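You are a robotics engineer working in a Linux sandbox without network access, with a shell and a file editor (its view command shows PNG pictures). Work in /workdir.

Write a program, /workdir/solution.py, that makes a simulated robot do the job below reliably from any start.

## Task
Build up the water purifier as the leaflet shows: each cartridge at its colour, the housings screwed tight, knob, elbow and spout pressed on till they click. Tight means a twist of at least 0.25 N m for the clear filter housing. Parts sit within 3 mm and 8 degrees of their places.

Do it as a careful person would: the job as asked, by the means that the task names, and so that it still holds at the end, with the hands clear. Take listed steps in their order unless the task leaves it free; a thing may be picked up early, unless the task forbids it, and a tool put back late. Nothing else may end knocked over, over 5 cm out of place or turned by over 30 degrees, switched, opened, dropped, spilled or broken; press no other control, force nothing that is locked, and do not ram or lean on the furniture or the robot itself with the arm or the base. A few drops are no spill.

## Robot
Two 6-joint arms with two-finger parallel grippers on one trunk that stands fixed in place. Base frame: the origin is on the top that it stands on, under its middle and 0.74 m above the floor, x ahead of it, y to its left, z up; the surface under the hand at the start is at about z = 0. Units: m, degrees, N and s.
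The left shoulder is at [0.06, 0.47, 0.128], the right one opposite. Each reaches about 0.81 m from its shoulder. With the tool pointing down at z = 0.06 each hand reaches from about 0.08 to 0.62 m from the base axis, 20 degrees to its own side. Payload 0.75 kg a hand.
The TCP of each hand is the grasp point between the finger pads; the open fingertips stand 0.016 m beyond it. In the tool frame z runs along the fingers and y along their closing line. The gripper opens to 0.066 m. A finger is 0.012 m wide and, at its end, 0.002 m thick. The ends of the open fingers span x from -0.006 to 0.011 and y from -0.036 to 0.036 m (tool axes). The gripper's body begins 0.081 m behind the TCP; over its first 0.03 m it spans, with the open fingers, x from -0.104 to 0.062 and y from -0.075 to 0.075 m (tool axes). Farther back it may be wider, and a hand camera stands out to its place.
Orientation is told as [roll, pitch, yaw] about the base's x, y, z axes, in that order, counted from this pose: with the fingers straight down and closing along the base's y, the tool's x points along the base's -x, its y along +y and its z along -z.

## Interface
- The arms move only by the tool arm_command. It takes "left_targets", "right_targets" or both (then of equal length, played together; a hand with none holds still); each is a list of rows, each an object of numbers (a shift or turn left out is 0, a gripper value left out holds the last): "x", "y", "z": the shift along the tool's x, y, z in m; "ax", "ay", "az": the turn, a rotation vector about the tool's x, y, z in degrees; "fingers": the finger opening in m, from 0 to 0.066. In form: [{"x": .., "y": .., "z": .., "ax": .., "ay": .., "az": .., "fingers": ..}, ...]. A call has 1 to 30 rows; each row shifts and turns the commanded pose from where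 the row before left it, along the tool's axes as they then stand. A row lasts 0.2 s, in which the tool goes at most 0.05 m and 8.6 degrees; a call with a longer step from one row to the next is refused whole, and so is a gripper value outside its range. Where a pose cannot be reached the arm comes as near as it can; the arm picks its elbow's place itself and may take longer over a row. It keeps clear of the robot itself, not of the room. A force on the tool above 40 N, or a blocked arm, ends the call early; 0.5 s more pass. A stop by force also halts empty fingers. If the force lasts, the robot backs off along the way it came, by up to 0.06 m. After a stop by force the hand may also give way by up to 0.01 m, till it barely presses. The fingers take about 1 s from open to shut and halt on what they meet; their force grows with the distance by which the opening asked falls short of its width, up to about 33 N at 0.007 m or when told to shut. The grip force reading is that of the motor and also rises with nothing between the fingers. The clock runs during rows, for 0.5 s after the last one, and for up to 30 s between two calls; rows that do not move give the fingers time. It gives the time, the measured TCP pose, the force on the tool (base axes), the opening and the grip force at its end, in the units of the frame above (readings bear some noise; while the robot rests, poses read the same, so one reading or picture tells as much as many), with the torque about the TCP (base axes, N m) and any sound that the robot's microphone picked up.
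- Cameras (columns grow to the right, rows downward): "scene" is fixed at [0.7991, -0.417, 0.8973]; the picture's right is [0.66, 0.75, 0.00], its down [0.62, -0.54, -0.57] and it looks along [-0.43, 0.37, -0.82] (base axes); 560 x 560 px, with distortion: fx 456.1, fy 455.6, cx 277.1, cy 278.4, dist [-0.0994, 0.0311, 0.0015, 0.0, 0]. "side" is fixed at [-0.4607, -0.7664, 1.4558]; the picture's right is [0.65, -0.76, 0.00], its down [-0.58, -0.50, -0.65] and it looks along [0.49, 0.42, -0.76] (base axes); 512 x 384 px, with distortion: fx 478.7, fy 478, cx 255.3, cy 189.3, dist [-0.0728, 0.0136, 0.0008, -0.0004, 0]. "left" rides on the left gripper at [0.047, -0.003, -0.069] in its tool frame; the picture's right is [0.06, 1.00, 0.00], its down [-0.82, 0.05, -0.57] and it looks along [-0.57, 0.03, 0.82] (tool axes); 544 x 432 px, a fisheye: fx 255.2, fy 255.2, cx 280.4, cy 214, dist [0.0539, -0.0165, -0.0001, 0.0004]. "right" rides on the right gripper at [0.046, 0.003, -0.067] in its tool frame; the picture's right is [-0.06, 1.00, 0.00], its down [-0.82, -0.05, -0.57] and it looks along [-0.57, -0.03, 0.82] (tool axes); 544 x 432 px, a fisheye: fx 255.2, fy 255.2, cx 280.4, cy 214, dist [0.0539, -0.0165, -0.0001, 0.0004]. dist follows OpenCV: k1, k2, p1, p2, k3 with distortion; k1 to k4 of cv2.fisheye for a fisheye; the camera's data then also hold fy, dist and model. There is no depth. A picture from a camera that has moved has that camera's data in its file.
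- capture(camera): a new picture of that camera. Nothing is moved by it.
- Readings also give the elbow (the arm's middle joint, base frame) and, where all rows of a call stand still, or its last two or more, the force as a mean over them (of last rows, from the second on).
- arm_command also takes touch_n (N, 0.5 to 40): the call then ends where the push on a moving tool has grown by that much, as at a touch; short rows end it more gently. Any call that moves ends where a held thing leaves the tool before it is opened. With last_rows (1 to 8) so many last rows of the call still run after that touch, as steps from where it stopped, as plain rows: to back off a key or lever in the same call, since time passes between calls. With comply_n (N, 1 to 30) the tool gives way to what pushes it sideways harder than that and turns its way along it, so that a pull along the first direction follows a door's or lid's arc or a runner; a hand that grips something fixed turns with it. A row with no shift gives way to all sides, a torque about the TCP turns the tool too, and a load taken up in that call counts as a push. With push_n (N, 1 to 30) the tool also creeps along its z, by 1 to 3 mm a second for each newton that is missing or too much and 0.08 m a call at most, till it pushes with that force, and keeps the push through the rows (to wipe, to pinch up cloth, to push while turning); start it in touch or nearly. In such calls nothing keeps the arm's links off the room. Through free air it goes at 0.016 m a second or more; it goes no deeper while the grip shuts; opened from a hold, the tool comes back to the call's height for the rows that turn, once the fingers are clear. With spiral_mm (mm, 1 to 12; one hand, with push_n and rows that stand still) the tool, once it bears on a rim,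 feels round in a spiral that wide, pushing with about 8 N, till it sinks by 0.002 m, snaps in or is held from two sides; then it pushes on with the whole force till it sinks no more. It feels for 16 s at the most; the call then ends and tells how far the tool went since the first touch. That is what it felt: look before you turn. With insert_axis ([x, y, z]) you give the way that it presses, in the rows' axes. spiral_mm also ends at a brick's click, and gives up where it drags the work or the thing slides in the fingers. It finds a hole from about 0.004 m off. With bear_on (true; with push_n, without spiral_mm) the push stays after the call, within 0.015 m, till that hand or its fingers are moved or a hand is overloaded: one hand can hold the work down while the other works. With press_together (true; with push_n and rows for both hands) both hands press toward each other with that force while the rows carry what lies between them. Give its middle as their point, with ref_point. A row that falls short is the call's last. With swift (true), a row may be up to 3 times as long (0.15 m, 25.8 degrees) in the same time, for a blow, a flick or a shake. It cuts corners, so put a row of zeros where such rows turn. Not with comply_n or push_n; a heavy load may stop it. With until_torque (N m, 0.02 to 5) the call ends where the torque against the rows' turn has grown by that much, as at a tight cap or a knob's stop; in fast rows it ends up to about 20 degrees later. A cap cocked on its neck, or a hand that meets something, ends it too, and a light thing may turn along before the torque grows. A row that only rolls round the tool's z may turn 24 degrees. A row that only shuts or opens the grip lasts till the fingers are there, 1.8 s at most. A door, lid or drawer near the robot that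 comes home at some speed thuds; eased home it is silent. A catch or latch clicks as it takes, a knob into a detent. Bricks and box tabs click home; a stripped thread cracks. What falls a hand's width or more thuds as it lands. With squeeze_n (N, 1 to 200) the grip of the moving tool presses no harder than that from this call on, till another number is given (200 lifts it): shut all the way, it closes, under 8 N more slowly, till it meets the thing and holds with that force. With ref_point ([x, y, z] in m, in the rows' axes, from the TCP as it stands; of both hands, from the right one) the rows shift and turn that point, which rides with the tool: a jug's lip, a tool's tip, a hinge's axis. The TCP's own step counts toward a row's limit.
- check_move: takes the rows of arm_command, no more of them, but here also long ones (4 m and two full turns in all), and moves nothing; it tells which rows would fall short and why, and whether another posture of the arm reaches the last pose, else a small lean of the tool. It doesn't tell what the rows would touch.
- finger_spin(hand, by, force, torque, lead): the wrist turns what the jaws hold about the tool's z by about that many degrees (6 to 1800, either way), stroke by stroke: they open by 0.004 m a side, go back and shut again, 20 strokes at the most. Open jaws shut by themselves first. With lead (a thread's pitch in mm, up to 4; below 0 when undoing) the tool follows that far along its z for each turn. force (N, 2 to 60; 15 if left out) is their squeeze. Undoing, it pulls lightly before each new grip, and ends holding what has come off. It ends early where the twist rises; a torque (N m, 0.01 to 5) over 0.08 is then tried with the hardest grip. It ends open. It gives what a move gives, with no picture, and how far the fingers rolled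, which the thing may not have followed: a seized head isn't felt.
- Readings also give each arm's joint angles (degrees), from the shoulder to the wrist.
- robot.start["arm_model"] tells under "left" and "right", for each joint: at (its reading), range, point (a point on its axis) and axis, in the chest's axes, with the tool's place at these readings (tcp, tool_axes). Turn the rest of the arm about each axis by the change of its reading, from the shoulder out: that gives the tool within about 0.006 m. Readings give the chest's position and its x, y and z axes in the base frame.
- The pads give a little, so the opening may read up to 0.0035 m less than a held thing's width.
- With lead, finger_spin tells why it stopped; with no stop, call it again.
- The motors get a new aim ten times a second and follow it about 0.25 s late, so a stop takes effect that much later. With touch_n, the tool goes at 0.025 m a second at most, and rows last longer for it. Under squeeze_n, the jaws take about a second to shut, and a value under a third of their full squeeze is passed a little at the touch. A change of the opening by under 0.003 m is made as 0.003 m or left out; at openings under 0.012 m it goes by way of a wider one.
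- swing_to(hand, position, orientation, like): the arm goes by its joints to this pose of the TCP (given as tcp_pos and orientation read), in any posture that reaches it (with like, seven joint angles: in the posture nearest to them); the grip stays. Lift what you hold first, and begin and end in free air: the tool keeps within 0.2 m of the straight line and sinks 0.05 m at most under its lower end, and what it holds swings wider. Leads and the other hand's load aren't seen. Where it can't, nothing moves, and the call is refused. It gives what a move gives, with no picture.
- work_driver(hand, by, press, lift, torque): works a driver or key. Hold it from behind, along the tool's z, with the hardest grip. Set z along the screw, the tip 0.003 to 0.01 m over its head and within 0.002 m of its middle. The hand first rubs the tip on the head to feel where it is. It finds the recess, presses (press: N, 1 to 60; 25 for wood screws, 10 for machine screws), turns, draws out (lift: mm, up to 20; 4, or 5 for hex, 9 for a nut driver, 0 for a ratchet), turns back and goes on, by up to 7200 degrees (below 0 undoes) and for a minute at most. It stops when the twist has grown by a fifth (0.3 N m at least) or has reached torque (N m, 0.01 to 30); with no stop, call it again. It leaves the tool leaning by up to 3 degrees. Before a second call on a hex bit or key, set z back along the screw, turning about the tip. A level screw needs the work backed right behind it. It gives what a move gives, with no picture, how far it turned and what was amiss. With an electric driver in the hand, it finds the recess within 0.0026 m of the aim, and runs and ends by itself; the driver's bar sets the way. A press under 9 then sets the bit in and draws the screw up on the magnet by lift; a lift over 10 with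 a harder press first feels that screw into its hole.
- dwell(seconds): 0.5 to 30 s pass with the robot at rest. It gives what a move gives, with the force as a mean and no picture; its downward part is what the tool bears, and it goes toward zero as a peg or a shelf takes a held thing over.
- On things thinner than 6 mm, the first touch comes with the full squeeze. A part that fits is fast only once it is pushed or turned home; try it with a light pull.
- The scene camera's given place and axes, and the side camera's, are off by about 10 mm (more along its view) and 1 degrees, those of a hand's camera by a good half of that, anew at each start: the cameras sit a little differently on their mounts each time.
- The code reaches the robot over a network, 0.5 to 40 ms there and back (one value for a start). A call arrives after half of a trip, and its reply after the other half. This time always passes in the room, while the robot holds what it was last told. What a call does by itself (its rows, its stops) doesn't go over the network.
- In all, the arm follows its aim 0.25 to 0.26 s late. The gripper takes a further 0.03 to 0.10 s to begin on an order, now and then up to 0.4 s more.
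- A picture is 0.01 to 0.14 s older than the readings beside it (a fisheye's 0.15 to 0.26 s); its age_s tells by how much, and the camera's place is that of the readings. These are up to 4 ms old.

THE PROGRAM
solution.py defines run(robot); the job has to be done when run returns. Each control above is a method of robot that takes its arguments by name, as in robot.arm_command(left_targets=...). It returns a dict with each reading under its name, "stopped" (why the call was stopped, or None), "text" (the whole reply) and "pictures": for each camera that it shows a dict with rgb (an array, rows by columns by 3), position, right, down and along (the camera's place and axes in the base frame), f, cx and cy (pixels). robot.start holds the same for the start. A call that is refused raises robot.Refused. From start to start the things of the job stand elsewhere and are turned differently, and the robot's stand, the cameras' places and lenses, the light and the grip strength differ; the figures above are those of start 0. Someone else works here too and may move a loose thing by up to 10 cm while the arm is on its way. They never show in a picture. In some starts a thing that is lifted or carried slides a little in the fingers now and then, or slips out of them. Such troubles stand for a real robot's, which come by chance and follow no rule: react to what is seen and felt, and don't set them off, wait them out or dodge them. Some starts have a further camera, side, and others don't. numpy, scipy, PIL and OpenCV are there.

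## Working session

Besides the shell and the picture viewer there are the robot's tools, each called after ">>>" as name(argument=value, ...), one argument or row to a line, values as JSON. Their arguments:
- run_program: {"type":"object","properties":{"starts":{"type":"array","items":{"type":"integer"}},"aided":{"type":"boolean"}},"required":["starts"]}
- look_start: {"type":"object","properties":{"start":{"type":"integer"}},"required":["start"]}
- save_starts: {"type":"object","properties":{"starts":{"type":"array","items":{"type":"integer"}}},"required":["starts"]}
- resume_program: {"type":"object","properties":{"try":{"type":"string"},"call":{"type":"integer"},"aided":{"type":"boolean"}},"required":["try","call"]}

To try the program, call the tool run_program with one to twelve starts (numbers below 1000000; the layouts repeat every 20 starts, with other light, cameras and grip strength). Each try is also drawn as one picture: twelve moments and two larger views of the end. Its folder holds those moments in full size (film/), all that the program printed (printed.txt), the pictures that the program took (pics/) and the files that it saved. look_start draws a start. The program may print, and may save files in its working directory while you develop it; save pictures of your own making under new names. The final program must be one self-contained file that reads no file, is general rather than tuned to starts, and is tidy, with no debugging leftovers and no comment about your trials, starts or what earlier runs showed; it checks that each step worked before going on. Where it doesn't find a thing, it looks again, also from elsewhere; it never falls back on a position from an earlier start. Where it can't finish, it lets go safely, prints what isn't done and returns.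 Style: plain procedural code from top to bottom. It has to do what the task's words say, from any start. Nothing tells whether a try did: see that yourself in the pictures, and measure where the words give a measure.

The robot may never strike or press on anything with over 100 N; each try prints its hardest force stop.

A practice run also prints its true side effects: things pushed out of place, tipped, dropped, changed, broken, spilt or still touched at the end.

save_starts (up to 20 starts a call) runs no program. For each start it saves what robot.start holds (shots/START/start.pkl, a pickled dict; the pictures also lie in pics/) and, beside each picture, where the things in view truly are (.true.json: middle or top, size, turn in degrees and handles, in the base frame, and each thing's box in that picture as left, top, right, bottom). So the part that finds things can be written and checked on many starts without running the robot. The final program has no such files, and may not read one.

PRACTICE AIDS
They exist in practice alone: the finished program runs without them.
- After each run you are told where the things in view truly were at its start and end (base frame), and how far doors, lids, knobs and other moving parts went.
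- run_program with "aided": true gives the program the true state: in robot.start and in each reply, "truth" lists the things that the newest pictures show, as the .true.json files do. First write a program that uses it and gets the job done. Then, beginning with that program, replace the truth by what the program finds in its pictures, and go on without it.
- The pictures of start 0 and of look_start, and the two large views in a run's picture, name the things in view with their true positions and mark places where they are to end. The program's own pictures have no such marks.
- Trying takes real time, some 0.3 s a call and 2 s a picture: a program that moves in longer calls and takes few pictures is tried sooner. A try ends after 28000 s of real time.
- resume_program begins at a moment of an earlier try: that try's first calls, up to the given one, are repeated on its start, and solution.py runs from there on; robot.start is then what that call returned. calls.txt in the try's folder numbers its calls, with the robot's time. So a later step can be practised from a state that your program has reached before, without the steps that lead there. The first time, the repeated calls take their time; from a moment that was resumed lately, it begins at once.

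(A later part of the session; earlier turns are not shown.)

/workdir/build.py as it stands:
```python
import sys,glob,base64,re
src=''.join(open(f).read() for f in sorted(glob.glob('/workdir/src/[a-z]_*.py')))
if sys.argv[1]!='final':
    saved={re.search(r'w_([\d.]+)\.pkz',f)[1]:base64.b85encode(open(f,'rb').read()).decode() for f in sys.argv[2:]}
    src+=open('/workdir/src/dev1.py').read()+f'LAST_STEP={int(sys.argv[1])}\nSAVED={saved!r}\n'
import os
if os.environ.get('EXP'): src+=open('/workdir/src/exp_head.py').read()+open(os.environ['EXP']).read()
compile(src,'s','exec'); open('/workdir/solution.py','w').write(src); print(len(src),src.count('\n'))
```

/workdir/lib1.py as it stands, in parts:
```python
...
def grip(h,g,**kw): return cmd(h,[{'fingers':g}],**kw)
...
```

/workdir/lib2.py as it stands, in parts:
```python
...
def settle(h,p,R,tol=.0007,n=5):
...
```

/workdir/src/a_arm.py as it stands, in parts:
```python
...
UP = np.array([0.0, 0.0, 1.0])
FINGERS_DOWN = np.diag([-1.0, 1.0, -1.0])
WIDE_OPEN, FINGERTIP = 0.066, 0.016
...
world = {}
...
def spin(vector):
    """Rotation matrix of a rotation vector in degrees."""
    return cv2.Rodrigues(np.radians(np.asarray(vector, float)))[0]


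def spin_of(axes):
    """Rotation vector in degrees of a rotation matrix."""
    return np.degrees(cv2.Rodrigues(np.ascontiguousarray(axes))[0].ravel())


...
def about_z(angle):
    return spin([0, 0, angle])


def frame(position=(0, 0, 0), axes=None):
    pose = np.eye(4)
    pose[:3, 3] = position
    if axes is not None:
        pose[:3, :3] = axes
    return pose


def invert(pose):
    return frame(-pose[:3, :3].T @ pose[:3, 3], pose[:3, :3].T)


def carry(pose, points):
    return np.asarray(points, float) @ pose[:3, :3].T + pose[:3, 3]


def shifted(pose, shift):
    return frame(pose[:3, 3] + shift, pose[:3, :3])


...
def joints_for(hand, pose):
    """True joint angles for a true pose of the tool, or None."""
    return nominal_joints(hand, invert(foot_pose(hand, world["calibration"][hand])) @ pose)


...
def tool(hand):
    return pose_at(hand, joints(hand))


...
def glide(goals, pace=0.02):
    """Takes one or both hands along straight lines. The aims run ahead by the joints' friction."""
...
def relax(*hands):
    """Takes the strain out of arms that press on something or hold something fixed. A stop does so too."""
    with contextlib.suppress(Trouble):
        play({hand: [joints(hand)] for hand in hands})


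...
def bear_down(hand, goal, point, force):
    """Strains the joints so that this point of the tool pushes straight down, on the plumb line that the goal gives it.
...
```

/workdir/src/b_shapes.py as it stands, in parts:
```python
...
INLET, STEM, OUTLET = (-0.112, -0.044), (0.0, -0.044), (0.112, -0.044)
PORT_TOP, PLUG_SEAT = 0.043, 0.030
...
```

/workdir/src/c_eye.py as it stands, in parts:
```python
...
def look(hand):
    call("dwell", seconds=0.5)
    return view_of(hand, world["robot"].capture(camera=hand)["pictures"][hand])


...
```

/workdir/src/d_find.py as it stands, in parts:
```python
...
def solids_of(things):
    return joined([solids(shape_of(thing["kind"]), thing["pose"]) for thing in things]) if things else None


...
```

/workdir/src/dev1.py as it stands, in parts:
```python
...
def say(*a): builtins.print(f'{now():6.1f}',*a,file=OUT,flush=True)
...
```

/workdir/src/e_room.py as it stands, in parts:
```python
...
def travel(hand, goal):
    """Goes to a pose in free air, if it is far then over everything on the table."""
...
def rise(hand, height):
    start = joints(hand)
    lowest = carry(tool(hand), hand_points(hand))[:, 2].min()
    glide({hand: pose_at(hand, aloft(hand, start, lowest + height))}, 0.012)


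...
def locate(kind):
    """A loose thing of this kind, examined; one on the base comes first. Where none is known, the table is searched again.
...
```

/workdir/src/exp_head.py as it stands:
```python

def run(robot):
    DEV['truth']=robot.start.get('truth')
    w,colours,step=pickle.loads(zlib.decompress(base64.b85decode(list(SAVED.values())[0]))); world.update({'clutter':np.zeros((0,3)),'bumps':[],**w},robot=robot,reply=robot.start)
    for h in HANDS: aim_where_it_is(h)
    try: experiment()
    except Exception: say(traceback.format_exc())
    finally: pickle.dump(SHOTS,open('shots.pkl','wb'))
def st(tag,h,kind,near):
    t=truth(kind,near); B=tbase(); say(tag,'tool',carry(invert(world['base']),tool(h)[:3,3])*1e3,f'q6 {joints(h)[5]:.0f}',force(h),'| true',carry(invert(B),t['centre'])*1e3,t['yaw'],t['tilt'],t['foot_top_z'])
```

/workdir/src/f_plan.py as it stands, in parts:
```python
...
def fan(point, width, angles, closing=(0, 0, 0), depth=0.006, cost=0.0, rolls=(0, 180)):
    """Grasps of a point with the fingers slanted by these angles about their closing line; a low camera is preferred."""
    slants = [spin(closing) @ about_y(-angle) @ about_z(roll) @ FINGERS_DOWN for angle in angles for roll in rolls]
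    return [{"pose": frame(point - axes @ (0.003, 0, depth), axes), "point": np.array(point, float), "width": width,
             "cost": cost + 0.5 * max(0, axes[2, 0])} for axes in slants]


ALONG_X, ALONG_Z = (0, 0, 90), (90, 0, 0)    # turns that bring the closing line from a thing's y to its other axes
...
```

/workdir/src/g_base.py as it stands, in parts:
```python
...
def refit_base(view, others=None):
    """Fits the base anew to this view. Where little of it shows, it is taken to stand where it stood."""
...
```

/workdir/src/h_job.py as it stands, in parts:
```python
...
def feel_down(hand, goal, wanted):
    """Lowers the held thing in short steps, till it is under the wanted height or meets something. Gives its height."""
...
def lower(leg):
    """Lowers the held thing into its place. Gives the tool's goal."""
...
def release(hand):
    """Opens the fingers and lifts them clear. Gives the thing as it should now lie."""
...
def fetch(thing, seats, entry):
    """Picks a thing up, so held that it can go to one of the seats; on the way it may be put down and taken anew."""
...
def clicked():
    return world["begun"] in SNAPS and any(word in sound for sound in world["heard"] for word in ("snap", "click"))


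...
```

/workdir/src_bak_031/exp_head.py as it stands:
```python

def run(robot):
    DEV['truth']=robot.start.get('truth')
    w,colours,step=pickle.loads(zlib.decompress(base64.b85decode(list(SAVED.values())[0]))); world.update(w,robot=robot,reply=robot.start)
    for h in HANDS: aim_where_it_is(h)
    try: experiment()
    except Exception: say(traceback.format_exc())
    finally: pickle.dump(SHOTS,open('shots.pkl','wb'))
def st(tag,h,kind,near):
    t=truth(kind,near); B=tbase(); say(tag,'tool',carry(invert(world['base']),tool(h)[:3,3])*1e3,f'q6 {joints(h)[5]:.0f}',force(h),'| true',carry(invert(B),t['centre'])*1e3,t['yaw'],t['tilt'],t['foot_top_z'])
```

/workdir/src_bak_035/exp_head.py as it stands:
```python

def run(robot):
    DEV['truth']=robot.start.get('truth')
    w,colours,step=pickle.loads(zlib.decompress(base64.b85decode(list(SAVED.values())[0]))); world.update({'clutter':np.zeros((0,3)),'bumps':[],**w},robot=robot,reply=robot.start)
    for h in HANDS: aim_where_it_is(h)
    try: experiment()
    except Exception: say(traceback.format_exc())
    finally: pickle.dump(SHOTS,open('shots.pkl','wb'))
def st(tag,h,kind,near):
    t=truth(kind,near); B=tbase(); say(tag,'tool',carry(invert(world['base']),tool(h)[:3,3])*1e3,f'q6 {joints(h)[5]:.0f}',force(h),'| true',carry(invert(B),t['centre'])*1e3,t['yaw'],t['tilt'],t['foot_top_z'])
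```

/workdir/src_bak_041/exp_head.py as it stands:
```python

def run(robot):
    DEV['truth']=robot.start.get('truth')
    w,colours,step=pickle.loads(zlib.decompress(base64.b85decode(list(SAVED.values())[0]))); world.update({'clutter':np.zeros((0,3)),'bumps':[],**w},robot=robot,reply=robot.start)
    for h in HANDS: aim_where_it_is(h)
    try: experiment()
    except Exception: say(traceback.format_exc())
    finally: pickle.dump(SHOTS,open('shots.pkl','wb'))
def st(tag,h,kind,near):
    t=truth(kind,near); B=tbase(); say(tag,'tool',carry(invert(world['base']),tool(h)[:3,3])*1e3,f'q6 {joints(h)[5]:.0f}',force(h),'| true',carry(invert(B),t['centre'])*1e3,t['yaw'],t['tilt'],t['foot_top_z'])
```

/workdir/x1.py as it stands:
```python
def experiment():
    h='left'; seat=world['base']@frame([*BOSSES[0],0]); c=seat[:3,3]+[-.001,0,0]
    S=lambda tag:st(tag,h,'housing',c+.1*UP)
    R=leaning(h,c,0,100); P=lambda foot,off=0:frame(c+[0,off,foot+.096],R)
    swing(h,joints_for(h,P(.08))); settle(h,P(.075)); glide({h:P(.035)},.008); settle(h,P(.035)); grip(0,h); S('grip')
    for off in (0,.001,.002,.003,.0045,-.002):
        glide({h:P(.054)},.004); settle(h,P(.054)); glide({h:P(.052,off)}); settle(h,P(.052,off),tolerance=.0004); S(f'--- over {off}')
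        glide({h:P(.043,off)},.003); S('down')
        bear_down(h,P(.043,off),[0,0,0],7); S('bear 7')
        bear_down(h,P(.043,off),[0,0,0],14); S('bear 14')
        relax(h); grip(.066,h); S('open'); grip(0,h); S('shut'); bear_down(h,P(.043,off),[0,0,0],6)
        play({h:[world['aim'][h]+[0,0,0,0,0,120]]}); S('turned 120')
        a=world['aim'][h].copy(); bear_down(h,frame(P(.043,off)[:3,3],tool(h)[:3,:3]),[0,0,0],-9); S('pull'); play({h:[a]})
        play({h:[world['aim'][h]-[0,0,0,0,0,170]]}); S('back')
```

```bash
cd /workdir && cat src/c_eye.py
```

```text
# ---------------------------------------------------------------- the hand cameras

def mount_of(hand, picture):
    """The camera's given place on the tool."""
    left, _, right = np.linalg.svd(np.stack([picture["right"], picture["down"], picture["along"]], 1))
    return invert(read_pose(hand)) @ frame(picture["position"], left @ right)


def true_mount(hand, calibration):
    mount = world["mount"][hand]
    return frame(mount[:3, 3] + calibration[EYE_SHIFT], spin(calibration[EYE_TURN]) @ mount[:3, :3])


def eye_pose(view, calibration=None):
    hand = view["hand"]
    calibration = world["calibration"][hand] if calibration is None else calibration
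    return (foot_pose(hand, calibration) @ nominal_pose(hand, view["joints"] + calibration[OFFSETS])
            @ true_mount(hand, calibration))


def project(lens, eye, points):
    local = (points - eye[:3, 3]) @ eye[:3, :3]
    off_axis = np.hypot(local[..., 0], local[..., 1]) + 1e-12
    angle = np.minimum(np.arctan2(off_axis, local[..., 2]), 1.7)
    scale = angle * np.polyval([*lens["dist"][::-1], 1], angle ** 2) / off_axis
    return np.stack([lens["f"] * scale * local[..., 0] + lens["cx"], lens["fy"] * scale * local[..., 1] + lens["cy"]], -1)


def sample(image, pixels):
    """The image's values at pixels given as rows by columns by 2."""
    pixels = pixels.astype(np.float32)
    return cv2.remap(image, pixels[..., 0], pixels[..., 1], cv2.INTER_LINEAR, borderMode=cv2.BORDER_CONSTANT)


def finger_section(depth, gap):
    """The x and y ranges of one finger at this z of the tool."""
    back = FINGERTIP - depth
    return ((max(-0.002 - 0.45 * back, -0.028), min(0.010 + 0.37 * back, 0.033)),
            (gap / 2, gap / 2 + min(0.002 + 0.38 * back, 0.025)))


def open_field(hand, lens, gap):
    """Where the picture shows the room, and neither the fingers nor the dark corners."""
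    field = np.zeros(lens["rgb"].shape[:2], np.uint8)
    cv2.circle(field, (int(lens["cx"]), int(lens["cy"])), int(1.07 * lens["f"]), 1, -1)
    field[:3], field[-45:], field[:, :3], field[:, -3:] = 0, 0, 0, 0
    eye = true_mount(hand, world["calibration"][hand])
    for side, depth in itertools.product((-1, 1), np.arange(FINGERTIP, -0.075, -0.008)):
        corners = [(x, side * y, z) for z in (depth, depth - 0.008) for xs, ys in [finger_section(z, gap)]
                   for x in np.linspace(*xs, 4) for y in np.linspace(*ys, 3)]
        cv2.fillConvexPoly(field, cv2.convexHull(project(lens, eye, np.array(corners)).astype(np.int32)), 0)
    return cv2.erode(field, np.ones((7, 7), np.uint8)).astype(np.float32)


def view_of(hand, picture):
    return {"hand": hand, "joints": read_joints(hand), "lens": picture, "maps": {},
            "field": open_field(hand, picture, finger_gap(hand))}


def look(hand):
    call("dwell", seconds=0.5)
    return view_of(hand, world["robot"].capture(camera=hand)["pictures"][hand])


def colour_cast(views):
    """The factors that make the grey trays neutral in a camera's pictures."""
    spots = np.mgrid[0.2:0.55:0.005, -0.5:0.5:0.005, 0:1].reshape(3, 1, -1).T.reshape(1, -1, 3)
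    colours = []
    for view in views:
        pixels = project(view["lens"], eye_pose(view), spots)
        colours.append(sample(view["lens"]["rgb"], pixels)[sample(view["field"], pixels) > 0.99])
    colours = np.concatenate(colours).astype(float)
    red, green, blue = colours.T
    grey = colours[(np.abs(blue - red) < 0.14 * (blue + red)) & (green > 80) & (colours.max(1) < 235)]
    return np.median(grey[:, 1:2] / grey, 0) if len(grey) > 200 else np.ones(3)


def balanced(view):
    """The picture without the camera's colour cast, scaled so that its usual brightness is 160."""
    if "balanced" not in view["maps"]:
        picture = view["lens"]["rgb"].astype(np.float32) * world["white"][view["hand"]].astype(np.float32)
        usual = np.median(picture[::4, ::4, 1][view["field"][::4, ::4] > 0])
        view["maps"]["balanced"] = picture * np.float32(np.clip(160 / max(usual, 1), 0.7, 1.6))
    return view["maps"]["balanced"]


def standing_out(view):
    """How much each pixel differs from the background around it."""
    picture = np.clip(balanced(view) * 0.8, 0, 255).astype(np.uint8)
    difference = cv2.GaussianBlur(picture.astype(np.float32) - cv2.medianBlur(picture, 51), (0, 0), 0.8)
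    return np.abs(difference[..., 1]) + 1.5 * np.abs(difference[..., 2] - difference[..., 0])


def gleam(picture):
    """How much narrow stripes and spots are brighter than what is beside them."""
    disc = cv2.getStructuringElement(cv2.MORPH_ELLIPSE, (25, 25))
    return cv2.morphologyEx(cv2.GaussianBlur(picture, (0, 0), 0.7), cv2.MORPH_TOPHAT, disc)


def contrast_map(view, tint):
    """A picture that is brighter on things of this tint than around them. For white and steel any change of colour counts."""
    if tint not in view["maps"]:
        red, green, blue = np.moveaxis(balanced(view), 2, 0)
        recipe = {"blue": lambda: 0.55 * blue - red, "clear": lambda: 1.5 * (0.9 * blue - red), "red": lambda: red - green,
                  "orange": lambda: 0.7 * red - blue, "slab": lambda: blue, "green": lambda: green,
                  "black": lambda: -np.maximum(red, blue), "hole": lambda: -red}
        view["maps"][tint] = np.ascontiguousarray(recipe[tint]()) if tint in recipe else balanced(view)
    return view["maps"][tint]


def drop_maps(views):
    for view in views:
        view["maps"].clear()


def ramp(values, low, high):
    return np.clip((values - low) / (high - low), 0, 1)


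def likeness_map(view, tint):
    """From 0 to 1, how much each pixel looks like this tint."""
    if ("like", tint) not in view["maps"]:
        red, green, blue = np.moveaxis(balanced(view), 2, 0)
        cool, ruddy, yellow = ((a - b) / (a + b + 20) for a, b in ((blue, red), (red, green), (green, blue)))
        grey, glare = ramp(np.abs(cool), 0.16, 0.09), ramp(view["lens"]["rgb"], 238.0, 251.0)
        recipe = {"blue": lambda: ramp(cool, 0.19, 0.33), "clear": lambda: ramp(cool, 0.035, 0.09),
                  "red": lambda: ramp(ruddy, 0.14, 0.26) * ramp(yellow, 0.16, 0.08),
                  "orange": lambda: ramp(red - blue + 40 * glare[..., 0], 95, 120) * ramp(yellow, 0.06, 0.12),
                  "white": lambda: np.maximum(ramp(green, 175, 215), glare[..., 1]) * grey,
                  "black": lambda: ramp(np.maximum(red, blue), 125, 90), "hole": lambda: ramp(red, 110, 60),
                  "steel": lambda: ramp(gleam(blue), 20, 50) * ramp(cool, 0.2, 0.1), "collar": lambda: likeness_map(view, "steel"),
                  "dim": lambda: ramp(gleam(-green), 25, 60) * ramp(np.abs(cool), 0.2, 0.1),
                  "plain": lambda: ramp(standing_out(view), 30, 14),
                  "wood": lambda: ramp(cool, -0.11, -0.16) * ramp(cool, -0.5, -0.42) * ramp(yellow, 0.02, 0.06)}
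        view["maps"]["like", tint] = np.ascontiguousarray(recipe[tint](), np.float32)
    return view["maps"]["like", tint]


# ---------------------------------------------------------------- fitting outlines

def cylinder_outline(eye, start, axis, size, radius, bore):
    """Points on a cylinder's outline as seen from the eye, with the outline's direction and the way out."""
    height = np.dot(eye - start, axis)
    toward = eye - start - height * axis
    edge = np.arccos(min(1.0, radius / (length(toward) + 1e-9)))
    first = unit(toward)
    second = np.cross(axis, first)
    rows = []
    if edge > 0.3 and not bore:
        count = int(size / 0.006 + 0.7)
        for side in (-edge, edge):
            out = np.cos(side) * first + np.sin(side) * second
            rows += [(start + (k + 0.5) / count * size * axis + radius * out, axis, out) for k in range(count)]
    if radius > 0.0046:
        count = int(12 + radius / 0.001)
        angles = ((np.arange(count) + 0.5) / count - 0.5) * 2 * np.pi
        outs = np.outer(np.cos(angles), first) + np.outer(np.sin(angles), second)
        for level, sign, faces_eye in ((0, -1, height < 0), (size, 1, height > size)):
            shown = outs[np.full(count, faces_eye) if bore else (np.abs(angles) > edge) == faces_eye]
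            rows += zip(start + level * axis + radius * shown, np.cross(axis, shown), shown + sign * axis)
    return rows


def slab_outline(eye, pose):
    """The top edges of the base that stand against the table."""
    rows = []
    for side, sign in itertools.product((0, 1), (-1, 1)):
        out, along = sign * pose[:3, side], pose[:3, 1 - side]
        middle = pose[:3, 3] + SLAB[side] * out + (SLAB[2] - 0.001) * pose[:3, 2]
        if np.dot(eye - middle, out) < 0:
            rows += [(middle + step * along, along, out + pose[:3, 2])
                     for step in np.arange(0.012 - SLAB[1 - side], SLAB[1 - side] - 0.011, 0.012)]
    return rows


def outline(view, kind, pose, others=None):
    """The visible outline of a thing: points, pixels, outward normals in the picture and tints."""
    eye, lens, own = eye_pose(view), view["lens"], solids(shape_of(kind), pose)
    rows, tints = [], []
    for start, axis, size, radius, tint in zip(*own.values()):
        found = cylinder_outline(eye[:3, 3], start, axis, size, radius, tint == "hole") if tint != "None" else []
        rows, tints = rows + found, tints + [tint] * len(found)
    if kind == "base":
        found = slab_outline(eye[:3, 3], pose)
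        rows, tints = rows + found, tints + ["slab"] * len(found)
    (points, along, out), tints = np.moveaxis(np.array(rows), 1, 0), np.array(tints, object)
    sight = points - eye[:3, 3]
    across = unit(np.cross(along, sight))
    across *= np.sign(np.sum(across * out, 1))[:, None]
    scene = own if others is None else joined([own, others])
    hits = ray_hits(eye[:3, 3], unit(sight + 0.0007 * across), scene)
    hidden = hits.min(1) < length(sight) - 0.002
    merged = np.isfinite(hits.min(1)) & (scene["tint"][hits.argmin(1)] == tints)
    pixels = project(lens, eye, points)
    way = unit(project(lens, eye, points + 1e-4 * along) - pixels)
    normals = np.stack([way[:, 1], -way[:, 0]], 1)
    normals *= np.sign(np.sum(normals * (project(lens, eye, points + 1e-4 * across) - pixels), 1))[:, None]
    keep = ~hidden & ~merged & (sample(view["field"], pixels[None])[0] > 0.99)
    return points[keep], pixels[keep], normals[keep], tints[keep]


def find_edges(view, pixels, normals, tints, reach):
    """How far along each normal the thing's edge lies, and whether there is a clear one."""
    steps = np.arange(-reach - 1.5, reach + 1.51, 0.5)
    offsets, clear = np.zeros(len(pixels)), np.zeros(len(pixels), bool)
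    for tint in set(tints):
        chosen = tints == tint
        profile = sample(contrast_map(view, tint), pixels[chosen, None] + steps[:, None] * normals[chosen, None])
        drop = profile[:, :-4] - profile[:, 4:]
        drop = length(drop) if drop.ndim == 3 else drop
        peaks = drop[:, 1:-1] * (drop[:, 1:-1] >= drop[:, :-2]) * (drop[:, 1:-1] >= drop[:, 2:])
        best, line = np.argmax(peaks * (1 - 0.4 * (steps[3:-3] / reach) ** 2), 1), np.arange(len(drop))
        before, peak, after = (drop[line, best + k] for k in range(3))
        offsets[chosen] = steps[3 + best] + np.clip((before - after) / np.minimum(before - 2 * peak + after, -1e-6), -2, 2) / 4
        clear[chosen] = peaks[line, best] > 16
    if len(pixels):
        beyond = pixels + (offsets + np.array([[3], [9]]))[..., None] * normals
        on_finger = (sample(contrast_map(view, "green"), beyond)[0] < 30) & (sample(view["field"], beyond)[1] < 0.99)
        clear &= ~on_finger | (tints == "hole")
    return offsets, clear


def nudged(pose, change, pivot):
    """The pose after a small shift (m) and turn (degrees) about the pivot."""
    turn = spin(change[3:6])
    return frame(pivot + change[:3] + turn @ (pose[:3, 3] - pivot), turn @ pose[:3, :3])


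def fit(kind, pose, views, spread, reaches=(8, 5, 3, 2, 2), others=None, axes=np.eye(3)):
    """Moves a thing's outline onto the edges in the views. The spread, along and about the axes, holds it back.

    Gives the pose, the share of the outline that lies on edges, the number of such points and the fit's information."""
    both = np.kron(np.eye(2), axes)
    prior = np.zeros((8, 8))
    prior[:6, :6], prior[6:, 6:] = both @ np.diag(np.asarray(spread, float) ** -2) @ both.T, np.eye(2) / 0.5 ** 2
    middle, total = middle_of(kind), np.zeros(8)
    for reach in reaches:
        pivot, rows, offsets, shown = carry(pose, middle), [np.zeros((0, 8))], [np.zeros(0)], 0
        for view in views:
            points, pixels, normals, tints = outline(view, kind, pose, others) if in_sight(view, pivot) else ([],) * 4
            if len(points):
                offset, clear = find_edges(view, pixels, normals, tints, reach)
                moved = project(view["lens"], eye_pose(view), points[:, None] + 1e-5 * np.eye(3))
                pull = np.sum((moved - pixels[:, None]) * normals[:, None], 2) / 1e-5
                row = np.column_stack([pull, np.radians(np.cross(points - pivot, pull)), tints != "slab", tints == "slab"])
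                rows, offsets, shown = rows + [row[clear]], offsets + [offset[clear]], shown + len(points)
        rows, offsets, change = np.concatenate(rows), np.concatenate(offsets), np.zeros(8)
        for scale in (reach / 2, reach / 3, reach / 4, reach / 4):
            weighed = rows.T / (1 + ((offsets - rows @ change) / scale) ** 2) / (2 * scale) ** 2
            change = np.linalg.solve(weighed @ rows + prior, weighed @ offsets - prior @ total)
        pose = nudged(pose, change, pivot)
        total[:6] += change[:6]
    support = int(np.sum(np.abs(offsets - rows @ change) < np.maximum(1.1, 0.0005 * length(rows[:, :3]))))
    information = np.linalg.inv(np.linalg.inv(weighed @ rows + prior)[:6, :6])
    return {"pose": pose, "share": support / max(shown, 1), "support": support, "shown": shown,
            "information": information, "pivot": pivot}


def fit_turned(kind, pose, *details):
    """As fit, but a thing that is not round is also tried from poses that are turned a little, the spout also tipped."""
    yaws, tips = [0] if kind in ROUND else [0, -7, 7, -14, 14], [0, 2.5, 5, -2.5] if kind == "spout" else [0]
    seeds = [frame(pose[:3, 3], about_z(yaw) @ pose[:3, :3] @ spin([tip, 0, 0])) for yaw in yaws for tip in tips]
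    return max((fit(kind, seed, *details) for seed in seeds), key=lambda result: result["support"] * result["share"])


def in_sight(view, point):
    eye = eye_pose(view)
    return angle_between(point - eye[:3, 3], eye[:3, 2]) < 72


def slid_into_place(view, kind, pose, reach):
    """The pose after the shift across the picture that lays the outline best on edges."""
    points, pixels, normals, tints = outline(view, kind, pose)
    if len(points) < 10:
        return pose
    steps = np.arange(-reach, reach + 1, 2.0)
    shifts, score = np.stack(np.meshgrid(steps, steps), -1).reshape(-1, 1, 2), 0
    for tint in set(tints):
        smooth, chosen = cv2.GaussianBlur(contrast_map(view, tint), (0, 0), 2), tints == tint
        inside, outside = (sample(smooth, pixels[chosen] + shifts + side * normals[chosen]) for side in (-3, 3))
        score = score + np.clip(inside - outside, 0, 100).sum(1)
    eye, middle = eye_pose(view), points.mean(0)
    moved = project(view["lens"], eye, middle + 1e-3 * np.eye(3)) - project(view["lens"], eye, middle)
    return shifted(pose, 1e-3 * np.linalg.pinv(moved.T) @ shifts[np.argmax(score), 0])


# ---------------------------------------------------------------- calibrating the arms on the base

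def sight_base(view):
    """Notes how the base stands to the camera in this view, if it shows clearly."""
    guess = slid_into_place(view, "base", world["base"], 44)
    found = fit("base", guess, [view], [0.03, 0.03, 0.03, 10, 10, 10], (12, 10, 8, 5, 3, 2, 2))
    drop_maps([view])
    if found["share"] > 0.7 and found["support"] > 70:
        to_eye = invert(eye_pose(view))
        both = np.kron(np.eye(2), to_eye[:3, :3])
        covariance = both @ np.linalg.inv(found["information"]) @ both.T + np.diag([1e-4] * 3 + [0.04] * 3) ** 2
        world["sightings"].append({"view": {key: view[key] for key in ("hand", "joints")}, "stand": len(world["stands"]) - 1,
                                   "pose": to_eye @ found["pose"], "pivot": carry(invert(found["pose"]), found["pivot"]),
                                   "weight": np.linalg.cholesky(np.linalg.inv(covariance)).T})
    return found


def calibrate():
    """Finds both arms' calibration, and where the base stood, from all sightings."""
    size = len(CALIBRATION_SPREAD)

    def unpack(x):
        return ({hand: x[k * size:(k + 1) * size] * CALIBRATION_SPREAD for k, hand in enumerate(HANDS)},
                [flat_pose(*stand) for stand in x[2 * size:].reshape(-1, 3) * [0.01, 0.01, 1]])

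    def misfit(x):
        calibration, stands = unpack(x)
        rows = [x[:2 * size]]
        for seen in world["sightings"]:
            pose = invert(eye_pose(seen["view"], calibration[seen["view"]["hand"]])) @ stands[seen["stand"]]
            rows.append(seen["weight"] @ np.concatenate([carry(pose, seen["pivot"]) - carry(seen["pose"], seen["pivot"]),
                                                         spin_of(pose[:3, :3] @ seen["pose"][:3, :3].T)]))
        return np.concatenate(rows)

    x = np.concatenate([world["calibration"][hand] / CALIBRATION_SPREAD for hand in HANDS]
                       + [[100 * stand[0, 3], 100 * stand[1, 3], bearing(stand[:, 0])] for stand in world["stands"]])
    x = least_squares(misfit, x, max_nfev=8).x
    solution = least_squares(misfit, x, loss="cauchy", f_scale=3, max_nfev=8)
    old, (world["calibration"], world["stands"]) = world["calibration"], unpack(solution.x)
    world["base"] = world["stands"][-1]
    for hand in world["aim"]:
        world["aim"][hand] = world["aim"][hand] + (world["calibration"][hand] - old[hand])[OFFSETS]
    return solution
```

```bash
cd /workdir && cat > x_sp.py <<'EOF'
SEAT=frame([*OUTLET,PLUG_SEAT])
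def sp(tag,h): st(tag,h,'spout',carry(world['base'],[*OUTLET,0.09]))
def into_port():
    world.update(begun='spout',searches=0,heard=[],bumps=[],threaded=False)
    thing=locate('spout'); leg=fetch(thing,[shifted(SEAT,0.001*UP)],0.013); h=leg['hand']; goal=lower(leg)
    return h,goal
EOF
cat x_sp.py > x1.py; cat >> x1.py <<'EOF'
def experiment():
    h,goal=into_port(); sp('lowered',h)
    thing=release(h); look(h); sp('released',h)
    place=world['base']@SEAT@frame(axes=spin([5,0,0]))
    tips=np.array([0.004,0,FINGERTIP]); top=carry(place,[0,-0.028,0.129])
    axes=world['base'][:3,:3]@about_z(90)@about_z(180)@FINGERS_DOWN
    if abs(joints_for(h,frame(top,axes))[5])>120: axes=axes@about_z(180)
    goal=frame(top-axes@tips,axes)
    grip(0.006,h); travel(h,shifted(goal,0.02*UP)); settle(h,shifted(goal,0.01*UP),tips,0.001,3); glide({h:goal},0.004); sp('on top',h)
    aim=goal
    for f in (7,13,18,24,28,32,35):
        bear_down(h,aim,tips,f); sp(f'f {f}',h)
        off=carry(tool(h),tips)-carry(goal,tips); aim=shifted(aim,-0.6*off*[1,1,0])
        if clicked(): break
    look(h); relax(h); rise(h,0.03); look(h); sp('end',h)
EOF
EXP=x1.py python3 build.py 15 runs/041_start77/w_1365.7.pkz
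```

```text
1013545 2293
```

>>> resume_program(
  try="041_start77",
  call=1114,
  aided=true,
)

```text
start 77: the program ran to its end; ended at 1434 s after 61 calls; force stops 0; side effects: purifier spout is still touched; picture: runs/043_start77/film.png
truly, at the start (base frame, m): purifier base middle [0.301, 0.052, 0.029], turned 21.0 degrees; red sealing ring middle [0.26, 0.423, 0.013], turned -90.0 degrees; white filter cartridge middle [0.448, 0.355, 0.047], turned 57.0 degrees; blue cartridge stopper middle [0.345, 0.423, 0.013], turned -90.0 degrees; red sealing ring middle [0.26, 0.335, 0.013], turned -90.0 degrees; black filter cartridge middle [0.46, 0.229, 0.047], turned -33.0 degrees; blue cartridge stopper middle [0.391, 0.294, 0.013], turned 100.0 degrees; red sealing ring middle [0.26, 0.247, 0.013], turned -90.0 degrees; orange filter cartridge middle [0.399, 0.442, 0.047], turned -14.0 degrees; blue cartridge stopper middle [0.397, 0.217, 0.013], turned 136.0 degrees; clear filter housing middle [0.408, -0.176, 0.032], turned 171.0 degrees; clear filter housing middle [0.43, -0.275, 0.061], turned -90.0 degrees; clear filter housing middle [0.433, -0.369, 0.032], turned -26.0 degrees; blue inlet elbow middle [0.353, -0.326, 0.012], turned -140.0 degrees; black flow knob middle [0.298, -0.338, 0.014], turned 106.0 degrees; swan neck spout middle [0.309, -0.205, 0.076], turned -90.0 degrees
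truly, at the end (base frame, m): purifier base middle [0.249, 0.004, 0.029], turned -5.0 degrees; red sealing ring middle [0.338, 0.024, 0.032], turned -57.0 degrees; white filter cartridge middle [0.163, 0.038, 0.087], turned -8.0 degrees; blue cartridge stopper middle [0.339, 0.024, 0.13], turned 116.0 degrees; red sealing ring middle [0.251, 0.031, 0.032], turned -65.0 degrees; black filter cartridge middle [0.251, 0.031, 0.087], turned 67.0 degrees; blue cartridge stopper middle [0.163, 0.039, 0.13], turned 64.0 degrees; red sealing ring middle [0.163, 0.039, 0.032], turned -64.0 degrees; orange filter cartridge middle [0.339, 0.024, 0.087], turned -64.0 degrees; blue cartridge stopper middle [0.25, 0.032, 0.13], turned -78.0 degrees; clear filter housing middle [0.339, 0.024, 0.094], turned -91.0 degrees; clear filter housing middle [0.163, 0.039, 0.091], turned -54.0 degrees; clear filter housing middle [0.251, 0.032, 0.091], turned -85.0 degrees; blue inlet elbow middle [0.072, -0.068, 0.008], turned 116.0 degrees; black flow knob middle [0.245, -0.04, 0.044], turned -63.0 degrees; swan neck spout middle [0.357, -0.077, 0.095], turned -5.0 degrees
```

```bash
cd /workdir && cut -c1-230 runs/043_start77/out.txt
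```

```text
1371.5   holders [[342.0, -298.0, 12.0], [348.0, -166.0, 11.0]]
1371.5  examine #0 True spout [ 314.1 -202.6   74.2] y-90 t3 | err [-0.5  0.7 -1.8] y-90.0 t3 share 0.90  
1371.5  plan right cost 1.0 final True tilts 3 0 point [ 0.  0. 60.]
1385.3  picked #2 ('spout', 0.93, 115) spout [ 314.7 -202.3  101.6] y-90 t3 | err [ 0.   0.1 -3.4] y-89.0 t3 g 0.0078
1393.3   load #3 [(0.68, 21), (0.4, 14), (0.44, 18)] d [-0.1 -0.1 -0.1] [-0.  -1.1 -0.2]
1393.3   base #3 (0.81, 79) 98 d [-0.7 -0.4 -0.2] -0.4
1396.9   load #4 [(0.77, 23), (0.76, 25), (0.47, 15)] d [-0.   0.  -0.1] [-0.1 -0.3  0. ]
1396.9   base #4 (0.76, 80) 105 d [-0.5 -0.6 -0.3] -0.4
1398.4  lined up onbase [110.5 -70.  111. ] t0.3 | true [112.3 -67.5 114. ] y1 t2 z[0.047, 0.18]
1405.1  lowered onbase [111.1 -69.5  93.4] t0.4 | true [112.3 -67.5  96. ] y1 t2 z[0.03, 0.162] F[3.0, 4.6, 6.0] T[-0.29, 0.12, 0.03] g0.0078
1405.1 lowered tool [111.4 -48.9  97.6] q6 149 F[3.0, 4.6, 6.0] T[-0.29, 0.12, 0.03] g0.0078 | true [112.3 -67.5  96. ] -4.0 2 [0.03, 0.162]
1408.9  released onbase [111.1 -69.5  93.4] t0.4 | true [112.7 -72.4  95. ] y2 t6 z[0.027, 0.163]
1409.9 released tool [110.8 -49.7 195.8] q6 149 F[-10.1, -14.3, -6.7] T[0.16, -0.15, -0.03] g0.0218 | true [112.7 -72.4  95. ] -3.0 6 [0.027, 0.163]
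1417.4 on top tool [112.3 -79.3 172.8] q6 -33 F[9.9, 13.1, 6.8] T[-0.2, 0.16, -0.01] g0.0058 | true [112.7 -72.4  94. ] -3.0 6 [0.026, 0.163]
1418.7   bear 7 [-0.2 -1.6 -1.3] F[-2.1, -3.8, 8.0] T[0.21, -0.18, 0.0] g0.0073 [0.025, 0.162]
1418.7 f 7 tool [112.  -80.7 170.8] q6 -33 F[-2.1, -3.8, 8.0] T[0.21, -0.18, 0.0] g0.0073 | true [112.8 -73.4  93. ] -3.0 7 [0.025, 0.162]
1420.4   bear 13 [ -1.2  -3.3 -11.3] F[-1.0, -2.9, 7.4] T[0.01, -0.02, 0.02] g0.0083 [0.025, 0.162]
1420.4 f 13 tool [111.3 -81.2 160.7] q6 -33 F[-1.0, -2.9, 7.4] T[0.01, -0.02, 0.02] g0.0083 | true [111.8 -73.5  93. ] -5.0 7 [0.025, 0.162]
1422.4   ! arm_command stopped in row 4 (right hand): the held thing left the tool; the commanded pose is now the measured one 
1422.4   bear 18 [ -4.4  -4.2 -34.2] F[-6.6, -8.7, -3.1] T[0.09, -0.17, 0.01] g0.0051 [0.026, 0.163]
1422.4 f 18 tool [109.1 -80.5 137.6] q6 -33 F[-6.6, -8.7, -3.1] T[0.09, -0.17, 0.01] g0.0051 | true [111.7 -72.5  95. ] -5.0 6 [0.026, 0.163]
1424.1   bear 24 [ -4.2  -2.2 -50.5] F[0.2, 0.8, 5.0] T[-0.19, 0.11, 0.01] g0.0051 [0.027, 0.163]
1424.1 f 24 tool [111.  -77.5 121.5] q6 -33 F[0.2, 0.8, 5.0] T[-0.19, 0.11, 0.01] g0.0051 | true [111.7 -72.5  95. ] -5.0 6 [0.027, 0.163]
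1425.7   bear 28 [ -5.9  -2.8 -71.3] F[-2.7, -2.4, 1.9] T[0.12, -0.05, 0.0] g0.0051 [0.027, 0.163]
1425.7 f 28 tool [110.3 -78.8 100.6] q6 -33 F[-2.7, -2.4, 1.9] T[0.12, -0.05, 0.0] g0.0051 | true [111.7 -72.5  95. ] -5.0 6 [0.027, 0.163]
1427.7   bear 32 [ -5.   -4.2 -89.9] F[3.9, 3.8, 12.6] T[-0.02, 0.07, 0.0] g0.0051 [0.025, 0.162]
1427.7 f 32 tool [112.6 -80.   82. ] q6 -34 F[3.9, 3.8, 12.6] T[-0.02, 0.07, 0.0] g0.0051 | true [112.7 -72.4  94. ] -5.0 7 [0.025, 0.162]
1429.5   bear 35 [ -0.3  -1.6 -89.4] F[5.0, 4.2, 34.1] T[0.13, 0.11, -0.14] g0.0051 [0.025, 0.162]
1429.5 f 35 tool [116.7 -76.8  82.7] q6 -33 F[5.0, 4.2, 34.1] T[0.13, 0.11, -0.14] g0.0051 | true [113.7 -72.4  94. ] -6.0 7 [0.025, 0.162]
1433.7 end tool [118.2 -74.9 124.2] q6 -34 F[1.2, 1.5, -6.9] T[0.16, -0.21, -0.02] g0.0051 | true [114.6 -71.3  95. ] -5.0 6 [0.027, 0.163]
```

```bash
cd /workdir && cat x_sp.py > x1.py; cat >> x1.py <<'EOF'
def experiment():
    h,goal=into_port(); sp('lowered',h)
    spout=release(h); look(h); sp('released',h)
    astride=fan((0,0,0.044),0.009,[0],ALONG_X,rolls=[180])[0]['pose']
    tip=lambda a: frame(axes=spin([a,0,0]))
    hold=SEAT@tip(6)@frame([0,0,0.044])@tip(2)@frame([0,0,-0.044])@astride
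    grip(0.026,h)
    travel(h,shifted(world['base']@hold,0.11*UP))
    base=refit_base(look(h),solids_of([spout]))['pose']
    goal=base@hold
    glide({h:shifted(goal,0.012*UP)},0.012); settle(h,shifted(goal,0.012*UP)); sp('over',h)
    foot=carry(invert(goal),(base@SEAT)[:3,3])
    say('felt',feel_down(h,goal,-0.012)); sp('on neck',h)
    grip(0,h); sp('gripped',h)
    place=base@SEAT
    goal=place@tip(-5.5)@invert(place)@tool(h); foot=carry(invert(goal),place[:3,3])
    glide({h:goal},0.003); sp('righted',h); settle(h,goal); sp('settled',h)
    aim=goal
    for f in (7,13,18,24,28,32,35):
        bear_down(h,aim,foot,f); sp(f'f {f}',h); say('    turn',spin_of(tool(h)[:3,:3]@goal[:3,:3].T),(carry(tool(h),foot)-carry(goal,foot))*1e3)
        off=carry(tool(h),foot)-carry(goal,foot); aim=shifted(aim,-0.6*off*[1,1,0])
        if clicked(): break
    look(h); relax(h); grip(0.026,h); rise(h,0.11); look(h); sp('end',h)
EOF
EXP=x1.py python3 build.py 15 runs/041_start77/w_1365.7.pkz
```

```text
1013958 2301
```

>>> resume_program(
  try="041_start77",
  call=1114,
  aided=true,
)

```text
start 77: the program ran to its end; ended at 1423 s after 54 calls; force stops 0; side effects: none; picture: runs/044_start77/film.png
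truly, at the start (base frame, m): purifier base middle [0.301, 0.052, 0.029], turned 21.0 degrees; red sealing ring middle [0.26, 0.423, 0.013], turned -90.0 degrees; white filter cartridge middle [0.448, 0.355, 0.047], turned 57.0 degrees; blue cartridge stopper middle [0.345, 0.423, 0.013], turned -90.0 degrees; red sealing ring middle [0.26, 0.335, 0.013], turned -90.0 degrees; black filter cartridge middle [0.46, 0.229, 0.047], turned -33.0 degrees; blue cartridge stopper middle [0.391, 0.294, 0.013], turned 100.0 degrees; red sealing ring middle [0.26, 0.247, 0.013], turned -90.0 degrees; orange filter cartridge middle [0.399, 0.442, 0.047], turned -14.0 degrees; blue cartridge stopper middle [0.397, 0.217, 0.013], turned 136.0 degrees; clear filter housing middle [0.408, -0.176, 0.032], turned 171.0 degrees; clear filter housing middle [0.43, -0.275, 0.061], turned -90.0 degrees; clear filter housing middle [0.433, -0.369, 0.032], turned -26.0 degrees; blue inlet elbow middle [0.353, -0.326, 0.012], turned -140.0 degrees; black flow knob middle [0.298, -0.338, 0.014], turned 106.0 degrees; swan neck spout middle [0.309, -0.205, 0.076], turned -90.0 degrees
truly, at the end (base frame, m): purifier base middle [0.249, 0.004, 0.029], turned -5.0 degrees; red sealing ring middle [0.338, 0.024, 0.032], turned -57.0 degrees; white filter cartridge middle [0.163, 0.038, 0.087], turned -8.0 degrees; blue cartridge stopper middle [0.339, 0.024, 0.13], turned 116.0 degrees; red sealing ring middle [0.251, 0.031, 0.032], turned -65.0 degrees; black filter cartridge middle [0.251, 0.031, 0.087], turned 67.0 degrees; blue cartridge stopper middle [0.163, 0.039, 0.13], turned 64.0 degrees; red sealing ring middle [0.163, 0.039, 0.032], turned -64.0 degrees; orange filter cartridge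 middle [0.339, 0.024, 0.087], turned -64.0 degrees; blue cartridge stopper middle [0.25, 0.032, 0.13], turned -78.0 degrees; clear filter housing middle [0.339, 0.024, 0.094], turned -91.0 degrees; clear filter housing middle [0.163, 0.039, 0.091], turned -54.0 degrees; clear filter housing middle [0.251, 0.032, 0.091], turned -85.0 degrees; blue inlet elbow middle [0.072, -0.068, 0.008], turned 116.0 degrees; black flow knob middle [0.245, -0.04, 0.044], turned -63.0 degrees; swan neck spout middle [0.353, -0.078, 0.095], turned -8.0 degrees
```

```bash
cd /workdir && cut -c1-230 runs/044_start77/out.txt | tail -n +8
```

```text
1399.0   base #4 (0.74, 76) 103 d [-0.7 -0.7 -0.1] -0.4
1402.0  lined up onbase [112.3 -68.9 114.1] t0.9 | true [113.3 -67.4 119. ] y0 t3 z[0.052, 0.185]
1409.1  lowered onbase [110.5 -70.6  92.6] t0.2 | true [111.4 -68.6  97. ] y0 t2 z[0.031, 0.164] F[3.9, 3.2, 2.8] T[-0.1, 0.22, -0.07] g0.0078
1409.1 lowered tool [110.8 -49.7  97.8] q6 149 F[3.9, 3.2, 2.8] T[-0.1, 0.22, -0.07] g0.0078 | true [111.4 -68.6  97. ] -5.0 2 [0.031, 0.164]
1413.0  released onbase [110.5 -70.6  92.6] t0.2 | true [110.8 -72.6  95. ] y-3 t6 z[0.026, 0.163]
1414.1 released tool [110.6 -49.7 195.1] q6 149 F[-10.1, -14.1, -6.3] T[0.16, -0.18, 0.01] g0.0218 | true [110.8 -72.6  95. ] -8.0 6 [0.026, 0.163]
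1418.1   base #6 (0.88, 104) 118 d [-0.7 -0.5 -0.8] -0.4
1422.5 over tool [111.8 -52.9  90.2] q6 146 F[8.4, 9.9, -0.3] T[0.16, -0.22, 0.03] g0.0259 | true [110.8 -72.6  95. ] -8.0 6 [0.026, 0.163]
1422.5 Traceback (most recent call last):
  File "solution.py", line 2268, in run
    try: experiment()
         ~~~~~~~~~~^^
  File "solution.py", line 2291, in experiment
    say('felt',feel_down(h,goal,-0.012)); sp('on neck',h)
               ~~~~~~~~~^^^^^^^^^^^^^^^
  File "solution.py", line 2175, in new
    r=old(*a,**k)
  File "solution.py", line 1707, in feel_down
    height = height_over(hand, goal)
  File "solution.py", line 1695, in height_over
    return (carry(tool(hand), foot_of(hand)) - carry(goal, foot_of(hand)))[2]
                              ~~~~~~~^^^^^^
  File "solution.py", line 1668, in foot_of
    return world["held"][hand]["in_hand"][:3, 3]
           ~~~~~~~~~~~~~^^^^^^
KeyError: 'right'
```

```bash
cd /workdir && python3 - <<'EOF'
s=open('x1.py').read()
s=s.replace("say('felt',feel_down(h,goal,-0.012)); sp('on neck',h)","glide({h:goal},0.004); sp('glided',h); settle(h,goal,tries=1); sp('settled',h); bear_down(h,goal,foot,7); sp('on neck',h)")
open('x1.py','w').write(s)
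EOF
EXP=x1.py python3 build.py 15 runs/041_start77/w_1365.7.pkz
```

```text
1014026 2301
```

>>> resume_program(
  try="041_start77",
  call=1114,
  aided=true,
)

```text
start 77: the program ran to its end; ended at 1426 s after 56 calls; force stops 0; side effects: none; picture: runs/045_start77/film.png
truly, at the start (base frame, m): purifier base middle [0.301, 0.052, 0.029], turned 21.0 degrees; red sealing ring middle [0.26, 0.423, 0.013], turned -90.0 degrees; white filter cartridge middle [0.448, 0.355, 0.047], turned 57.0 degrees; blue cartridge stopper middle [0.345, 0.423, 0.013], turned -90.0 degrees; red sealing ring middle [0.26, 0.335, 0.013], turned -90.0 degrees; black filter cartridge middle [0.46, 0.229, 0.047], turned -33.0 degrees; blue cartridge stopper middle [0.391, 0.294, 0.013], turned 100.0 degrees; red sealing ring middle [0.26, 0.247, 0.013], turned -90.0 degrees; orange filter cartridge middle [0.399, 0.442, 0.047], turned -14.0 degrees; blue cartridge stopper middle [0.397, 0.217, 0.013], turned 136.0 degrees; clear filter housing middle [0.408, -0.176, 0.032], turned 171.0 degrees; clear filter housing middle [0.43, -0.275, 0.061], turned -90.0 degrees; clear filter housing middle [0.433, -0.369, 0.032], turned -26.0 degrees; blue inlet elbow middle [0.353, -0.326, 0.012], turned -140.0 degrees; black flow knob middle [0.298, -0.338, 0.014], turned 106.0 degrees; swan neck spout middle [0.309, -0.205, 0.076], turned -90.0 degrees
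truly, at the end (base frame, m): purifier base middle [0.249, 0.004, 0.029], turned -5.0 degrees; red sealing ring middle [0.338, 0.024, 0.032], turned -57.0 degrees; white filter cartridge middle [0.163, 0.038, 0.087], turned -8.0 degrees; blue cartridge stopper middle [0.339, 0.024, 0.13], turned 116.0 degrees; red sealing ring middle [0.251, 0.031, 0.032], turned -65.0 degrees; black filter cartridge middle [0.251, 0.031, 0.087], turned 67.0 degrees; blue cartridge stopper middle [0.163, 0.039, 0.13], turned 64.0 degrees; red sealing ring middle [0.163, 0.039, 0.032], turned -64.0 degrees; orange filter cartridge middle [0.339, 0.024, 0.087], turned -64.0 degrees; blue cartridge stopper middle [0.25, 0.032, 0.13], turned -78.0 degrees; clear filter housing middle [0.339, 0.024, 0.094], turned -91.0 degrees; clear filter housing middle [0.163, 0.039, 0.091], turned -54.0 degrees; clear filter housing middle [0.251, 0.032, 0.091], turned -85.0 degrees; blue inlet elbow middle [0.072, -0.068, 0.008], turned 116.0 degrees; black flow knob middle [0.245, -0.04, 0.044], turned -63.0 degrees; swan neck spout middle [0.356, -0.072, 0.095], turned -3.0 degrees
```

```bash
cd /workdir && cut -c1-230 runs/045_start77/out.txt | tail -n +8
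```

```text
1395.9   base #4 (0.79, 71) 90 d [0.  0.1 0.1] -0.0
1395.9  lined up onbase [112.2 -68.6 112.1] t0.4 | true [112.4 -68.5 112. ] y1 t1 z[0.046, 0.178]
1400.0  lowered onbase [112.8 -66.6  96. ] t0.5 | true [112.2 -66.5  96. ] y-1 t1 z[0.031, 0.162] F[6.3, 9.8, 10.0] T[-0.24, 0.14, 0.03] g0.0078
1400.0 lowered tool [112.9 -45.6 100.2] q6 150 F[6.3, 9.8, 10.0] T[-0.24, 0.14, 0.03] g0.0078 | true [112.2 -66.5  96. ] -6.0 1 [0.031, 0.162]
1403.8  released onbase [112.8 -66.6  96. ] t0.5 | true [112.7 -72.4  95. ] y2 t6 z[0.027, 0.163]
1404.8 released tool [112.5 -46.4 198.5] q6 149 F[-10.3, -16.5, -7.1] T[0.19, -0.12, 0.04] g0.0218 | true [112.7 -72.4  95. ] -3.0 6 [0.027, 0.163]
1408.5   base #6 (0.88, 105) 119 d [ 0.4 -0.1 -0.7] -0.0
1411.4 over tool [112.3 -52.5  90.6] q6 146 F[2.0, 2.2, 3.9] T[-0.23, 0.06, 0.01] g0.0259 | true [112.7 -72.4  95. ] -3.0 6 [0.027, 0.163]
1412.6 glided tool [115.5 -51.9  86.7] q6 145 F[5.9, 5.7, 12.2] T[-0.26, 0.16, 0.0] g0.0259 | true [113.7 -72.4  93. ] -3.0 7 [0.025, 0.162]
1413.3 settled tool [115.4 -51.8  86.8] q6 145 F[0.7, -1.5, 13.8] T[0.01, -0.19, -0.02] g0.0259 | true [113.7 -72.4  93. ] -3.0 7 [0.025, 0.162]
1414.3   bear 7 [ 0.3 -3.2  7.2] F[-1.2, -0.6, 8.5] T[-0.23, 0.12, 0.02] g0.0259 [0.025, 0.162]
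1414.3 on neck tool [112.2 -55.3  85.9] q6 145 F[-1.2, -0.6, 8.5] T[-0.23, 0.12, 0.02] g0.0259 | true [112.8 -73.4  93. ] -3.0 7 [0.025, 0.162]
1415.4 gripped tool [111.8 -55.9  85.9] q6 145 F[-3.3, -4.8, 8.4] T[0.05, 0.04, 0.04] g0.0078 | true [112.8 -73.4  93. ] -3.0 7 [0.025, 0.162]
1416.3 righted tool [111.4 -51.7  88.6] q6 148 F[-7.9, -11.7, -2.6] T[0.22, -0.04, 0.02] g0.0078 | true [112.4 -68.5  98. ] -3.0 2 [0.031, 0.164]
1417.1 settled tool [111.7 -51.   86.9] q6 148 F[-8.3, -11.8, -2.0] T[0.24, -0.07, 0.01] g0.0078 | true [112.3 -67.5  96. ] -3.0 1 [0.03, 0.162]
1418.4   bear 7 [-0.2 -0.8 -0.2] F[6.3, 8.8, 13.4] T[-0.1, 0.06, -0.03] g0.0078 [0.03, 0.162]
1418.4 f 7 tool [111.5 -51.1  86.6] q6 148 F[6.3, 8.8, 13.4] T[-0.1, 0.06, -0.03] g0.0078 | true [112.3 -67.5  96. ] -3.0 2 [0.03, 0.162]
1418.4     turn [-0.1 -0.2  0.1] [-0.2 -0.8 -0.2]
1419.6   ! arm_command  snap
1419.6   bear 13 [-0.1 -1.4 -1. ] F[-1.8, -3.0, 13.9] T[0.24, 0.19, -0.01] g0.0078 [0.029, 0.161]
1419.6 f 13 tool [111.7 -51.   85.7] q6 148 F[-1.8, -3.0, 13.9] T[0.24, 0.19, -0.01] g0.0078 | true [112.3 -67.5  95. ] -3.0 1 [0.029, 0.161]
1419.6     turn [-0.3 -0.2  0.2] [ 0.  -0.9 -1. ]
1425.9 end tool [110.8 -51.9 197.8] q6 148 F[-9.1, -13.2, -5.4] T[0.19, -0.15, -0.03] g0.0259 | true [113.2 -66.4  95. ] -3.0 0 [0.03, 0.161]
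```

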